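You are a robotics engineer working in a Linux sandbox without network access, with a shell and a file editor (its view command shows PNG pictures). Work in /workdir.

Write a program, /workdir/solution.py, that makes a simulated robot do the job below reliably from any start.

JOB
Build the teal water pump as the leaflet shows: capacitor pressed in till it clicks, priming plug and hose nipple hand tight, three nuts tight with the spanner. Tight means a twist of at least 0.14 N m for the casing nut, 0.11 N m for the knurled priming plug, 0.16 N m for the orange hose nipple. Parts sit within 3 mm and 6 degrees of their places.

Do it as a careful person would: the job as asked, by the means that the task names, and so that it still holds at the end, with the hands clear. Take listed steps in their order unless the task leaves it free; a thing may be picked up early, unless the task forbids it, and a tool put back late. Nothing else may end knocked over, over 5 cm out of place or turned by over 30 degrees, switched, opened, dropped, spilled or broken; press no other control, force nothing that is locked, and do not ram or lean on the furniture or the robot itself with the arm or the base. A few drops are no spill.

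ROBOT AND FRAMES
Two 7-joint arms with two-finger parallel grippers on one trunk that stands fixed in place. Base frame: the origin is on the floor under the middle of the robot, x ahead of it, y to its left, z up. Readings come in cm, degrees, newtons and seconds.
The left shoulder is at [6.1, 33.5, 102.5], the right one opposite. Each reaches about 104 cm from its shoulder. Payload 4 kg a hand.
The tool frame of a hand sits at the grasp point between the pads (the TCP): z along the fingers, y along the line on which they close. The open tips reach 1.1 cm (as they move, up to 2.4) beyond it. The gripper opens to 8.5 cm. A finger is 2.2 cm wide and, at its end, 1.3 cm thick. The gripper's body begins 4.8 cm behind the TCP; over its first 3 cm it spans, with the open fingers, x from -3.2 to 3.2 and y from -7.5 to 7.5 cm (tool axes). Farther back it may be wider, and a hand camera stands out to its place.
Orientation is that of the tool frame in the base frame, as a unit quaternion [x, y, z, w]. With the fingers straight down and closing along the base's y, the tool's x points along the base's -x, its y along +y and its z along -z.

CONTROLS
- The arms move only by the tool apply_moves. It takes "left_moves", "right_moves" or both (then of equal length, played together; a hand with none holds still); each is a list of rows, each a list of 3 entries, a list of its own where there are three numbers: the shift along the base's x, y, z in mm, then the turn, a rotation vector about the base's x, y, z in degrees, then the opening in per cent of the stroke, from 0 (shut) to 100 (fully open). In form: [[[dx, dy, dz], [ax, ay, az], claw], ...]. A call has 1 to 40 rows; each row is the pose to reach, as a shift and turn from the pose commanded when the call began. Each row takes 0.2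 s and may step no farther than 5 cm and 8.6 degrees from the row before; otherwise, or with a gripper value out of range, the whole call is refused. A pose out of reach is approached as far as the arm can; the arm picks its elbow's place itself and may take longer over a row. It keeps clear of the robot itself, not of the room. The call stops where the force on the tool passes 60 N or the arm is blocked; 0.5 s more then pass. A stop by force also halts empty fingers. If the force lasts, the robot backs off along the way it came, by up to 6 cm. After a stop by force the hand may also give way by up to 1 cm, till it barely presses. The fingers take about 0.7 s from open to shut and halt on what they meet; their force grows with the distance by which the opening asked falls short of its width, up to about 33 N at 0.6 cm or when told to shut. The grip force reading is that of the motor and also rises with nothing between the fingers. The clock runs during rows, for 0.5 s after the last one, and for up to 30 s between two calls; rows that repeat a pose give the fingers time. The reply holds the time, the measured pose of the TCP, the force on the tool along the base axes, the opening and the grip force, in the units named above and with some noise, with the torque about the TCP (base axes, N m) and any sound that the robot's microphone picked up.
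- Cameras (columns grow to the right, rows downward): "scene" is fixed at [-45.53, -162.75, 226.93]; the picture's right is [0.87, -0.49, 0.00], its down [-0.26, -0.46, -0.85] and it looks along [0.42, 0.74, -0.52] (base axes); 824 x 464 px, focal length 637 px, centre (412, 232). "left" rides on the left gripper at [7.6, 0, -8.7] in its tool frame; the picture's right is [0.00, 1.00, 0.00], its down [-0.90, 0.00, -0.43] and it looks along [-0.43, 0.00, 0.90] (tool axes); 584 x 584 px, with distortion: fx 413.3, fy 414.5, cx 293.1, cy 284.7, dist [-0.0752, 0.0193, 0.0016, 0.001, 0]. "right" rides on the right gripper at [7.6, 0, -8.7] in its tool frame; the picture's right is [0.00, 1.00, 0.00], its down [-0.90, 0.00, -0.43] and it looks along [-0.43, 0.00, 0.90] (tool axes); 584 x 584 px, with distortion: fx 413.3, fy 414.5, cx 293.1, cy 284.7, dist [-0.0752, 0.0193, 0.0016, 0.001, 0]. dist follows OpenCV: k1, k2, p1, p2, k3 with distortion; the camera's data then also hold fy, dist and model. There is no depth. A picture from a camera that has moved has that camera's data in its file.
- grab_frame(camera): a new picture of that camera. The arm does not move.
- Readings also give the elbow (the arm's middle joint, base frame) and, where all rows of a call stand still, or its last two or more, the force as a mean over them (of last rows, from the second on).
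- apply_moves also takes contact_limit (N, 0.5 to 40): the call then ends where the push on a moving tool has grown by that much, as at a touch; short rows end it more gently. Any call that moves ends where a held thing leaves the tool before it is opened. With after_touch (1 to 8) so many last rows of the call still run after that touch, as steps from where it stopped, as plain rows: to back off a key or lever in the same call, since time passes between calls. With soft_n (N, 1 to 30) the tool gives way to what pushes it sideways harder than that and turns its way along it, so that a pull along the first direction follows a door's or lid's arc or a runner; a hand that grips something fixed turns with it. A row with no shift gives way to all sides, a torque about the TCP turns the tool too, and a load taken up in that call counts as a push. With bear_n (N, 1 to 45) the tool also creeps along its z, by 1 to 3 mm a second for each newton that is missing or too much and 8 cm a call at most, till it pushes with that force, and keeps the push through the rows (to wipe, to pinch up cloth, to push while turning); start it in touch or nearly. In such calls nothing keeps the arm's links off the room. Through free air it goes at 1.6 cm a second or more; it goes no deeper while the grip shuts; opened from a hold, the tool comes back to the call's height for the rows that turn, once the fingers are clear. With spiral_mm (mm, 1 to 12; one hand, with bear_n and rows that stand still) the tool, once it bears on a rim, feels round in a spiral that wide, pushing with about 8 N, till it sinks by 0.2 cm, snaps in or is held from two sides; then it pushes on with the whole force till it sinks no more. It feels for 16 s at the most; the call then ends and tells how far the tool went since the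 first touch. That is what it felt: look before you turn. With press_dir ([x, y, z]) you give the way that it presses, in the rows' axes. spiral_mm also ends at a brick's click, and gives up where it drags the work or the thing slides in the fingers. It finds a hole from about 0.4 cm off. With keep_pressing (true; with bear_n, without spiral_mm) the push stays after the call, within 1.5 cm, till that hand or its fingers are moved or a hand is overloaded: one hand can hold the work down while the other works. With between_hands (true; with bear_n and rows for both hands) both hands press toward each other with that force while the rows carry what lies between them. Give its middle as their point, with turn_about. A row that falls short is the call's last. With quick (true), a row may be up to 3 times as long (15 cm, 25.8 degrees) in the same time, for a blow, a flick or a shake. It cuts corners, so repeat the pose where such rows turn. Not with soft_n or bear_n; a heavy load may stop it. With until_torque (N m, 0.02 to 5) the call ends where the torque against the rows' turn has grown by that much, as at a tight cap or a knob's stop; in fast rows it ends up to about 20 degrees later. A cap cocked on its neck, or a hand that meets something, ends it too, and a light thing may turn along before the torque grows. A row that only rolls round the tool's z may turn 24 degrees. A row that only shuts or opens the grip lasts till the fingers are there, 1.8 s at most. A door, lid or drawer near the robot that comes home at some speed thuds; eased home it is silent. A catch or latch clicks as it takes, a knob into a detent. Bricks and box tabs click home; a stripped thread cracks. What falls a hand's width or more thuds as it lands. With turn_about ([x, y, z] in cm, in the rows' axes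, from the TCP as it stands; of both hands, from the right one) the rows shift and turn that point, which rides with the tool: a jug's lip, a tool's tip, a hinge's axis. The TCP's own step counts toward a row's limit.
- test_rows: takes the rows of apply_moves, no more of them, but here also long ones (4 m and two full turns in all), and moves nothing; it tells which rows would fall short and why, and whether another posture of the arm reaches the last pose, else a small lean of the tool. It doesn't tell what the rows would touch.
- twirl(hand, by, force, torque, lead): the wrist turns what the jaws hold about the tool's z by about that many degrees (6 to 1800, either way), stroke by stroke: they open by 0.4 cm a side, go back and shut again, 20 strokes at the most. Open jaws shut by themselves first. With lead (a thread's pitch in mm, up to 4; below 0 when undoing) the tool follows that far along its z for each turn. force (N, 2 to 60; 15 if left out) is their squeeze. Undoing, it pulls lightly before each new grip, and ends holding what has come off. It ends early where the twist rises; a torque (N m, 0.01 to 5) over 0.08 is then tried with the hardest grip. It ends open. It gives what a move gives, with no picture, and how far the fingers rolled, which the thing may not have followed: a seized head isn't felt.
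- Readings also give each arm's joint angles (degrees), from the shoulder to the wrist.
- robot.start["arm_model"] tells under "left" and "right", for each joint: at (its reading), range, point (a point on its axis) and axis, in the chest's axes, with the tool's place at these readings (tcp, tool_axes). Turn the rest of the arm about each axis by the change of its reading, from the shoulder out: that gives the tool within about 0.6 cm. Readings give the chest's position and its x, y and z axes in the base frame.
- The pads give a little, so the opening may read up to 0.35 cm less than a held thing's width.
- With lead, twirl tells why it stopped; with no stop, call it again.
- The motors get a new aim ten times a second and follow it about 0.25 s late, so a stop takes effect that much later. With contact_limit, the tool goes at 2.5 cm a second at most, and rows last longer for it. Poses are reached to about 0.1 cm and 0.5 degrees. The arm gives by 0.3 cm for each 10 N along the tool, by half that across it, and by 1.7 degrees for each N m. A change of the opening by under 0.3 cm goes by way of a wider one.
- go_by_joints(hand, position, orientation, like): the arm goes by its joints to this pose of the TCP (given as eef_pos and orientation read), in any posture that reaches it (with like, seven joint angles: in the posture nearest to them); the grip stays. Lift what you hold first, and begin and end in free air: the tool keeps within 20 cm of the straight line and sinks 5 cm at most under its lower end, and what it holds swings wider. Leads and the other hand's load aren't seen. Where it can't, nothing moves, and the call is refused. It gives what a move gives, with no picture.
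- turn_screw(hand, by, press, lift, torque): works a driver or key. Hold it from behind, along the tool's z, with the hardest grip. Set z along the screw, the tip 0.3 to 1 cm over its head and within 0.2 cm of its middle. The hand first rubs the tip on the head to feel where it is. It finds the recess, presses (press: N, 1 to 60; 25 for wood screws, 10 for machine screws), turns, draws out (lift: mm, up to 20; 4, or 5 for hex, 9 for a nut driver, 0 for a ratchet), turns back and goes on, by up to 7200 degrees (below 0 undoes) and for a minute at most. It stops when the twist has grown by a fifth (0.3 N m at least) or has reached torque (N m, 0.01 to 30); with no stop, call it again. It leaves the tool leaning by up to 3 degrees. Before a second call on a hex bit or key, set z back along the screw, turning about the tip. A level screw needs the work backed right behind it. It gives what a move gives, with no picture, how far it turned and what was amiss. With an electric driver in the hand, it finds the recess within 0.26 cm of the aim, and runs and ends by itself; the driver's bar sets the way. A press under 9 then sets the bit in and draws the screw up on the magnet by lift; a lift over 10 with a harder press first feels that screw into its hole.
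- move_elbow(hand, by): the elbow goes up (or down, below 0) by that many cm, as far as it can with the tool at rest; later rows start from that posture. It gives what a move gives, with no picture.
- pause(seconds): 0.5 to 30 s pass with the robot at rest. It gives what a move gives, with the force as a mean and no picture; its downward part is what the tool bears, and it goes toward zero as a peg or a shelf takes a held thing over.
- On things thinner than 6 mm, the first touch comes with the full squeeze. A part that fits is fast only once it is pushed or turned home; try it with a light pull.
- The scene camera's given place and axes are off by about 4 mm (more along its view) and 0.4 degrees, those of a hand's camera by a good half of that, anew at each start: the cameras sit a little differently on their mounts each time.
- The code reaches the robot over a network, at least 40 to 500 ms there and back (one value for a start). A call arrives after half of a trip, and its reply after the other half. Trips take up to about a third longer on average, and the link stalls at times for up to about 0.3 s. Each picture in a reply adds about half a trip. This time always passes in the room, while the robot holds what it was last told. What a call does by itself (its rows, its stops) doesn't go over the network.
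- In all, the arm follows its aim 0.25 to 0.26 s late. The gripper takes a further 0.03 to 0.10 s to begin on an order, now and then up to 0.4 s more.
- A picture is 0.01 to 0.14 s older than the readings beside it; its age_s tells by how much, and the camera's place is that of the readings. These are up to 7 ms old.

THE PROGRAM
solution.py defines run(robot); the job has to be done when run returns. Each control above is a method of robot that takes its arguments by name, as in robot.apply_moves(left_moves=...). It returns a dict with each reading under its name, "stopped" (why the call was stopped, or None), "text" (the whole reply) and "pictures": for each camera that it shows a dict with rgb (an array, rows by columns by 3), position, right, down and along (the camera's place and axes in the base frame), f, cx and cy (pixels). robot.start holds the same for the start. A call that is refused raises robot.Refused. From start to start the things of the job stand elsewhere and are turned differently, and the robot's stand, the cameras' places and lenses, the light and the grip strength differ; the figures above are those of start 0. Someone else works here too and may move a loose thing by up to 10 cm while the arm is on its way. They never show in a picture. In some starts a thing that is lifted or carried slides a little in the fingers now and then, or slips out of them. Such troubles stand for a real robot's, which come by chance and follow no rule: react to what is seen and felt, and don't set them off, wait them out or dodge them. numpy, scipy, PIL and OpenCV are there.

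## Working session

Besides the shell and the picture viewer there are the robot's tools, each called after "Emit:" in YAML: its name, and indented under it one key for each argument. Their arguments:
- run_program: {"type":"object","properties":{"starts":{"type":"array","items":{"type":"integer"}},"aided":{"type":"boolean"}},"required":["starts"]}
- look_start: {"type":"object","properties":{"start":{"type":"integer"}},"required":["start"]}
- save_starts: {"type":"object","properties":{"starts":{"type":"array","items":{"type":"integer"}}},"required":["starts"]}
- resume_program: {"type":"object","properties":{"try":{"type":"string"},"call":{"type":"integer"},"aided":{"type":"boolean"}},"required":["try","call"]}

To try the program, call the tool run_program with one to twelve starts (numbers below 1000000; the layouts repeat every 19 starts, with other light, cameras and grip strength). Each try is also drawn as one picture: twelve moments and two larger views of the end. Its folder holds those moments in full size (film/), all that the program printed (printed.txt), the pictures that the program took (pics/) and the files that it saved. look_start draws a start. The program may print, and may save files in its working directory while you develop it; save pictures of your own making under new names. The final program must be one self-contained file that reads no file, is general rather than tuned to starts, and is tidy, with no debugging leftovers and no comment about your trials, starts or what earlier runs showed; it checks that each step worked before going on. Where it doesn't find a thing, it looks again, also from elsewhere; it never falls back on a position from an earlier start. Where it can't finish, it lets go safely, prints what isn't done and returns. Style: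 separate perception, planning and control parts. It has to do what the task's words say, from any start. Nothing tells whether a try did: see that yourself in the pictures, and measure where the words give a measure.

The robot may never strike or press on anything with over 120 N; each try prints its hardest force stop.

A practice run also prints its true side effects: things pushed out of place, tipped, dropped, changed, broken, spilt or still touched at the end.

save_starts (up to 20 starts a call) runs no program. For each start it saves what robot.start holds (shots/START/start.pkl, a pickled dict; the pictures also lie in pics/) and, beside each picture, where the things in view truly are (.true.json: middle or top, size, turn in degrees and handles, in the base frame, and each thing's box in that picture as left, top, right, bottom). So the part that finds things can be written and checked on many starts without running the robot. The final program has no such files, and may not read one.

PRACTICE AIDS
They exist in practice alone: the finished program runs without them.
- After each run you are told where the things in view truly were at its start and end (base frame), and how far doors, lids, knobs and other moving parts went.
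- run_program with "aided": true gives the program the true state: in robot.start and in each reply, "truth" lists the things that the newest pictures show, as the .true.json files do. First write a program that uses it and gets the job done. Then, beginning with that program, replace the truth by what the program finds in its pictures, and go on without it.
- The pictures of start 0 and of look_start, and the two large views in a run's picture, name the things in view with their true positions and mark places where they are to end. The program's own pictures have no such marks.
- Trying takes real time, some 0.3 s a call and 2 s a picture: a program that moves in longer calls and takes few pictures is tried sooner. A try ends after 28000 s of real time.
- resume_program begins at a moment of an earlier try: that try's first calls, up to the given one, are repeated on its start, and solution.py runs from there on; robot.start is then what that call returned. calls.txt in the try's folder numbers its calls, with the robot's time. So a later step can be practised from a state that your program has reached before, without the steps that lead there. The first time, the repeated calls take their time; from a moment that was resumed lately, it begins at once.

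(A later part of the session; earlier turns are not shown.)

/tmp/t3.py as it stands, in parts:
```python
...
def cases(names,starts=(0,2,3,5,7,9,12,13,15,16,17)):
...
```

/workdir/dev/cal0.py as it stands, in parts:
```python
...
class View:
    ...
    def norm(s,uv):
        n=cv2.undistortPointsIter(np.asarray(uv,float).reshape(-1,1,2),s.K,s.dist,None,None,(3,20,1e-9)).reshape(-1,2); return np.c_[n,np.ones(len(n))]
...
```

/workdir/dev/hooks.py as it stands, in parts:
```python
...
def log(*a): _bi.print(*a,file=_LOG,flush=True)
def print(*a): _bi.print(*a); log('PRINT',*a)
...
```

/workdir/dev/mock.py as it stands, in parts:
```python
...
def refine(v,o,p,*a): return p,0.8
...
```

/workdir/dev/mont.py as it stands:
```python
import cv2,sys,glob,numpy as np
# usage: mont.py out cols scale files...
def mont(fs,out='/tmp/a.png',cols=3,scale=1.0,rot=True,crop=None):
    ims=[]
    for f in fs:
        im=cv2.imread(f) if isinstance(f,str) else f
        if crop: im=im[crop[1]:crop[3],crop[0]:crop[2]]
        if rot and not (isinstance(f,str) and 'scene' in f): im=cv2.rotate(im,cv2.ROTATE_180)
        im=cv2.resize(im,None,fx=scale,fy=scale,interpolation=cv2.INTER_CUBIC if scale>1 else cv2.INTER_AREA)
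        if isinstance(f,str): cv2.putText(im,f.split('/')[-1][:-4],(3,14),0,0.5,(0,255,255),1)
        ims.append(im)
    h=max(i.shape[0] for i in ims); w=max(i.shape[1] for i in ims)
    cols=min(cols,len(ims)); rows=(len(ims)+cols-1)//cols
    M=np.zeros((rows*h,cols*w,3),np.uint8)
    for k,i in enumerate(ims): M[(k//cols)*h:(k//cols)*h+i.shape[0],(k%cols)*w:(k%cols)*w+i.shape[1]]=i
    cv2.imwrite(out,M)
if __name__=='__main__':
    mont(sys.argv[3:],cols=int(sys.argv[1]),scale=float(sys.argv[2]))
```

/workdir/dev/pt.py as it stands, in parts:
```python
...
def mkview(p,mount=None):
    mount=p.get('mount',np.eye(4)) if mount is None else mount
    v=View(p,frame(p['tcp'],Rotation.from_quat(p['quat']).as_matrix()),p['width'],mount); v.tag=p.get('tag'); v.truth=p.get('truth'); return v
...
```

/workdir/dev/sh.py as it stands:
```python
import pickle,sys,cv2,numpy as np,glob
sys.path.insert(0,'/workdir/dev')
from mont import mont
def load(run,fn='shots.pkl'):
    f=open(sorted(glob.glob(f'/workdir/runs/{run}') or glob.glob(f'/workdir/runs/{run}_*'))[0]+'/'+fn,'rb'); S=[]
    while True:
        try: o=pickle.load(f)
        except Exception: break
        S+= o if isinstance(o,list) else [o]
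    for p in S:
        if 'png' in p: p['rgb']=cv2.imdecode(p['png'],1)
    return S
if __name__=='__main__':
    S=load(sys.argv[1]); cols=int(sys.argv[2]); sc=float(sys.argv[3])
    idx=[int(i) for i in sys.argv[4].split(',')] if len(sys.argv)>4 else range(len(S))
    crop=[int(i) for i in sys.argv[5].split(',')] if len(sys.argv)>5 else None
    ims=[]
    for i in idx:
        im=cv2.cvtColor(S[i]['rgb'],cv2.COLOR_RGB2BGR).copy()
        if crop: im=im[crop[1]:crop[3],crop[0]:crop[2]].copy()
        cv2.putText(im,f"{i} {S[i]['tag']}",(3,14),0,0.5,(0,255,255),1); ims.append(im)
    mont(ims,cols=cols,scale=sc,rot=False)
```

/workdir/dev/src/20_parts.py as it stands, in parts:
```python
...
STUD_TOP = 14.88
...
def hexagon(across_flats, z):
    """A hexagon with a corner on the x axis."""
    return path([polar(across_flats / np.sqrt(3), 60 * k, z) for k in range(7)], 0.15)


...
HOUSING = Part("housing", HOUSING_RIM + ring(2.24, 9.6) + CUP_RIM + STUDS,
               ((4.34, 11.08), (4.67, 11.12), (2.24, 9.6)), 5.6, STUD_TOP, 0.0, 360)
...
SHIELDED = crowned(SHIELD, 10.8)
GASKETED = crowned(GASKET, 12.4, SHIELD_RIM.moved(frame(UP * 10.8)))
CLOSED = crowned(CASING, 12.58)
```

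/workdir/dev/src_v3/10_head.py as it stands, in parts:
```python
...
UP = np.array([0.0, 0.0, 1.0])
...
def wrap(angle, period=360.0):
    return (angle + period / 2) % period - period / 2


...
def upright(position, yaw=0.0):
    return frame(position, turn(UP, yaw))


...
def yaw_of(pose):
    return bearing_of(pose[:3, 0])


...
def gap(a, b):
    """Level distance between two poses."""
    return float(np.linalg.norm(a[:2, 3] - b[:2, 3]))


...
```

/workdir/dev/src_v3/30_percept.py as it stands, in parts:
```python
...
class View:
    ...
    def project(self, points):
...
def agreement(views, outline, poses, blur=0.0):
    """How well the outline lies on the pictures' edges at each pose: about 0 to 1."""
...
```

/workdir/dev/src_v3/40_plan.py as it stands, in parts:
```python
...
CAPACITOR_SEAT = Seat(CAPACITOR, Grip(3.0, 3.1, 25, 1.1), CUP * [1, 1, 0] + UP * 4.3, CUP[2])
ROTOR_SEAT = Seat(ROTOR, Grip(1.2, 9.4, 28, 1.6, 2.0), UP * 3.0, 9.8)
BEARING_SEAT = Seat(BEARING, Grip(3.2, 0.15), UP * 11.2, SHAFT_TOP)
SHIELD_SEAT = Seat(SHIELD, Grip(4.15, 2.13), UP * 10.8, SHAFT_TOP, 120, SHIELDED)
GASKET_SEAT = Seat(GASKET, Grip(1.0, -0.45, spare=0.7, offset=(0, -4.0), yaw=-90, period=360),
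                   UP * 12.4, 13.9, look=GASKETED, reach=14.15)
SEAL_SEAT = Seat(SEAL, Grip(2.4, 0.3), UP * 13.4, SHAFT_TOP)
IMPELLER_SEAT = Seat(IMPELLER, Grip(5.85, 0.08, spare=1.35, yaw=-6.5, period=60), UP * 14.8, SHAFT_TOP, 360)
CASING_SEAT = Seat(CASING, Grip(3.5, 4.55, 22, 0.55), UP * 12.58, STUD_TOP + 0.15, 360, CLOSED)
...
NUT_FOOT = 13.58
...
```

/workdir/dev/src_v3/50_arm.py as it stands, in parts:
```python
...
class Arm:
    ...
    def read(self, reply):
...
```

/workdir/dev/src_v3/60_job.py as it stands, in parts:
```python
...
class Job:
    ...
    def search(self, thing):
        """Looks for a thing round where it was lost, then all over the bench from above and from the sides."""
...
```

```bash
cd /workdir && cat > /tmp/t8.py <<'E'
exec(open('/workdir/dev/pt.py').read()); import re
order=[CAPACITOR_SEAT,ROTOR_SEAT,BEARING_SEAT,SHIELD_SEAT,GASKET_SEAT,SEAL_SEAT,IMPELLER_SEAT,CASING_SEAT]
hexs=[]; rows={}
for k in (0,8,11,14,1,6,7):
    try: S=load(f'027_start{k}')
    except Exception: continue
    pic=None; step=0; pump=None
    for l in open(f'/workdir/runs/027_start{k}/log.txt'):
        g=re.match(r'#\d+ picture (\d+)',l)
        if g: pic=int(g[1]); prev=None
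        g=re.match(r'STEP (\d+)',l)
        if g: step=int(g[1])
        g=re.search(r'(sight_pump|find_pump) refine \((.*?)\) y(\S+)',l)
        if g: pump=upright(eval(g[2]),float(g[3]))
        if 'in_place refine' in l:
            v=mkview(S[pic]); looks=[HOUSING,HOUSING,HOUSING,SHIELDED,GASKETED,GASKETED,GASKETED,CLOSED]
            look=looks[step-1] if step<=8 else CLOSED
            pose,s=refine([v],look.outline,pump,(0.4,0.4,0,0,0,3))
            rows.setdefault(step,[]).append(f"{s:.2f}/{gap(pose,pump):.2f}/{wrap(yaw_of(pose)-yaw_of(pump)):.1f}")
        g=re.search(r'sight_ring refine \((.*?)\) y\S+ l\S+ d\[(.*?)\] dy\S+ s(\S+)',l)
        if g:
            if prev is None: prev=1; continue
            end=np.array(eval(g[1])); d=np.array(g[2].split(),float); s=float(g[3])
            if s<0.55 or len(hexs)<40:
                v=mkview(S[pic]); yaws=np.arange(0,60,2.0); out=[]
                for c in (end,end-d,end+[0.6,0.3,0],end+[-2,2,0]):
                    a=agreement([v],hexagon(1.3,0.3),[upright(c-UP*(STUD_TOP-NUT_FOOT),y) for y in yaws],0.02); out.append(abs(a@np.exp(6j*np.radians(yaws)))/15)
                hexs.append((s,np.linalg.norm(d),*out))
for s,r in sorted(rows.items()): print(s,' '.join(r))
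h=np.array(hexs); print(np.round(h[np.argsort(h[:,0])][:8],2)); print(np.round(np.percentile(h,[5,50,95],axis=0),2))
E
python3 /tmp/t8.py; python3 dev/mock.py 0 1 2 3 4 5 6 7 8 9 10 11 12 13 14 15 16 17 18 2>&1 | cut -c1-200 | grep -v "pump is built" > /tmp/mock_before; head -20 /tmp/mock_before; sed -n 70,100p dev/mock.py
```

```text
1 0.53/0.04/0.1 0.51/0.05/0.1 0.54/0.05/0.0 0.51/0.02/-0.0 0.54/0.04/-0.0 0.54/0.02/0.1 0.53/0.00/-0.1
2 0.48/0.00/0.0 0.45/0.02/-0.1 0.48/0.05/-0.0 0.51/0.01/0.1 0.47/0.04/0.1 0.50/0.01/0.2 0.51/0.01/-0.1
3 0.47/0.01/-0.1 0.45/0.03/-0.0 0.48/0.02/-0.0 0.51/0.03/-0.0 0.48/0.03/0.0 0.50/0.02/0.1 0.51/0.01/0.1
4 0.66/0.01/0.1 0.66/0.03/0.1 0.29/0.03/-0.0 0.66/0.05/0.0 0.66/0.01/0.1 0.66/0.03/0.1 0.64/0.07/0.1 0.64/0.01/0.2
5 0.61/0.03/-0.0 0.61/0.08/-0.1 0.61/0.01/0.2 0.61/0.02/-0.1 0.61/0.03/-0.1 0.60/0.05/0.0 0.58/0.06/0.0
6 0.62/0.02/-0.0 0.61/0.02/-0.1 0.61/0.04/-0.0 0.60/0.02/0.1 0.60/0.05/0.0 0.61/0.01/-0.0 0.60/0.03/0.1 0.58/0.01/0.0
7 0.62/0.03/-0.0 0.59/0.03/-0.0 0.60/0.01/0.0 0.61/0.04/0.2 0.62/0.03/-0.0 0.61/0.03/-0.0 0.58/0.03/-0.1
8 0.53/0.05/-0.1 0.50/0.02/0.0 0.50/0.05/0.1 0.54/0.01/-0.0 0.53/0.07/-0.0 0.55/0.03/0.1 0.51/0.04/-0.0
14 0.43/0.00/-0.0 0.39/0.01/-0.0 0.39/0.05/0.7 0.41/0.02/-0.0
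15 0.44/0.03/-0.0 0.45/0.06/0.3 0.43/0.01/0.4 0.46/0.13/0.3
[[0.33 0.09 0.04 0.11 0.01 0.02]
 [0.37 0.16 0.02 0.08 0.04 0.  ]
 [0.44 0.02 0.11 0.07 0.01 0.01]
 [0.51 0.13 0.07 0.02 0.01 0.01]
 [0.53 0.02 0.11 0.13 0.02 0.01]
 [0.54 0.31 0.08 0.03 0.01 0.03]
 [0.72 0.08 0.12 0.09 0.04 0.03]
 [0.9  0.02 0.15 0.16 0.03 0.03]]
[[0.46 0.01 0.08 0.07 0.01 0.  ]
 [0.93 0.02 0.15 0.13 0.03 0.02]
 [0.94 0.12 0.17 0.17 0.07 0.03]]
   calls 605 rows 3192 elbow 36.4 wrist (np.float64(55.3), 'fitting the casing') stretch (72.2, 'running down nut 3') [24.0, 42.0, 24.0, 3.0, 3.0] cpu 19
   calls 587 rows 3121 elbow 36.3 wrist (np.float64(55.3), 'fitting the casing') stretch (72.3, 'fitting the casing') [24.0, 24.0, 24.0, 3.0, 3.0] cpu 18
start 2 15: running down nut 3: it was not where it had been
   calls 609 rows 3233 elbow 36.5 wrist (np.float64(55.3), 'fitting the casing') stretch (72.3, 'tightening the nuts') [24.0, 45.0, 24.0, 3.0, 3.0] cpu 24
   calls 587 rows 3124 elbow 36.6 wrist (np.float64(55.3), 'fitting the casing') stretch (72.3, 'running down nut 3') [24.0, 24.0, 24.0, 3.0, 3.0] cpu 27
   calls 587 rows 3128 elbow 36.6 wrist (np.float64(55.3), 'fitting the casing') stretch (72.3, 'fitting the casing') [24.0, 24.0, 24.0, 3.0, 3.0] cpu 24
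   calls 606 rows 3204 elbow 36.6 wrist (np.float64(55.3), 'fitting the casing') stretch (72.3, 'tightening the nuts') [24.0, 45.0, 24.0, 3.0, 3.0] cpu 25
   calls 584 rows 3108 elbow 36.6 wrist (np.float64(55.3), 'fitting the casing') stretch (72.3, 'screwing in the hose nipple') [24.0, 24.0, 24.0, 3.0, 3.0] cpu 18
   calls 587 rows 3114 elbow 37.6 wrist (np.float64(55.3), 'fitting the casing') stretch (72.3, 'fitting the end shield') [24.0, 24.0, 24.0, 3.0, 3.0] cpu 18
   calls 606 rows 3195 elbow 37.7 wrist (np.float64(55.3), 'fitting the casing') stretch (72.2, 'fitting the casing') [24.0, 45.0, 24.0, 3.0, 3.0] cpu 19
   calls 623 rows 3264 elbow 36.6 wrist (np.float64(55.3), 'fitting the casing') stretch (72.3, 'running down nut 3') [45.0, 24.0, 39.0, 3.0, 3.0] cpu 18
   calls 606 rows 3195 elbow 36.4 wrist (np.float64(55.3), 'fitting the casing') stretch (72.3, 'fitting the end shield') [24.0, 45.0, 24.0, 3.0, 3.0] cpu 18
   calls 587 rows 3116 elbow 38.9 wrist (np.float64(56.0), 'fitting the gasket') stretch (72.2, 'fitting the rotor') [24.0, 24.0, 24.0, 3.0, 3.0] cpu 22
   calls 604 rows 3192 elbow 36.5 wrist (np.float64(55.3), 'fitting the casing') stretch (72.3, 'tightening the nuts') [24.0, 39.0, 24.0, 3.0, 3.0] cpu 23
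   calls 587 rows 3117 elbow 36.9 wrist (np.float64(55.3), 'fitting the casing') stretch (72.3, 'screwing in the hose nipple') [24.0, 24.0, 24.0, 3.0, 3.0] cpu 32
   calls 604 rows 3187 elbow 36.9 wrist (np.float64(55.3), 'fitting the casing') stretch (72.3, 'fitting the end shield') [24.0, 39.0, 24.0, 3.0, 3.0] cpu 36
   calls 587 rows 3125 elbow 36.6 wrist (np.float64(55.4), 'fitting the gasket') stretch (72.3, 'tightening the nuts') [24.0, 24.0, 24.0, 3.0, 3.0] cpu 32
   calls 584 rows 3116 elbow 36.6 wrist (np.float64(55.3), 'fitting the casing') stretch (72.3, 'screwing in the hose nipple') [24.0, 24.0, 24.0, 3.0, 3.0] cpu 25
   calls 602 rows 3183 elbow 36.8 wrist (np.float64(56.1), 'fitting the gasket') stretch (72.3, 'running down nut 3') [24.0, 42.0, 24.0, 3.0, 3.0] cpu 22
   calls 604 rows 3181 elbow 36.6 wrist (np.float64(55.3), 'fitting the casing') stretch (72.3, 'running down nut 3') [24.0, 39.0, 24.0, 3.0, 3.0] cpu 17
_Job=Job
class Job(_Job):
    def __init__(s,r): super().__init__(r); JOB[0]=s
    def attempt(s,label,*a,**k): LABEL[0]=label; return super().attempt(label,*a,**k)
    def pull(s,c,last):
        r=super().pull(c,last); CORNER[(len(s.spanner_turns),)]=yaw_of(s.arm.aim@s.carried.held); return r
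for k in [a for a in sys.argv[1:] if a!="-v"]:
    m=Mock(k); CORNER.clear(); t=time.time(); print('start',k,len(m.world),end=': '); run(m); print('   calls',m.n,'rows',m.rows,'elbow',round(m.elbow,1),'wrist',m.wrist,'stretch',m.stretch,JOB[0].spanner_turns,'cpu',round(time.time()-t),flush=True)
```

```bash
cd /workdir && cat > /tmp/t4.py <<'E'
import sys; src=open('/tmp/t3.py').read().split("if __name__")[0]; exec(src)
ims=[]
for k,i,P,c,tilt,V in cases(['capacitor'],(2,12,16,7)):
    for v in V:
        u=v.project(c[None])[0]; im=cv2.getRectSubPix(cv2.cvtColor(v.rgb,cv2.COLOR_RGB2BGR),(128,128),(float(u[0]),float(u[1])))
        ims.append(cv2.resize(im,None,fx=2,fy=2,interpolation=cv2.INTER_CUBIC))
mont(ims,cols=6,rot=False)
E
python3 /tmp/t4.py
```

```text
(no output)
```

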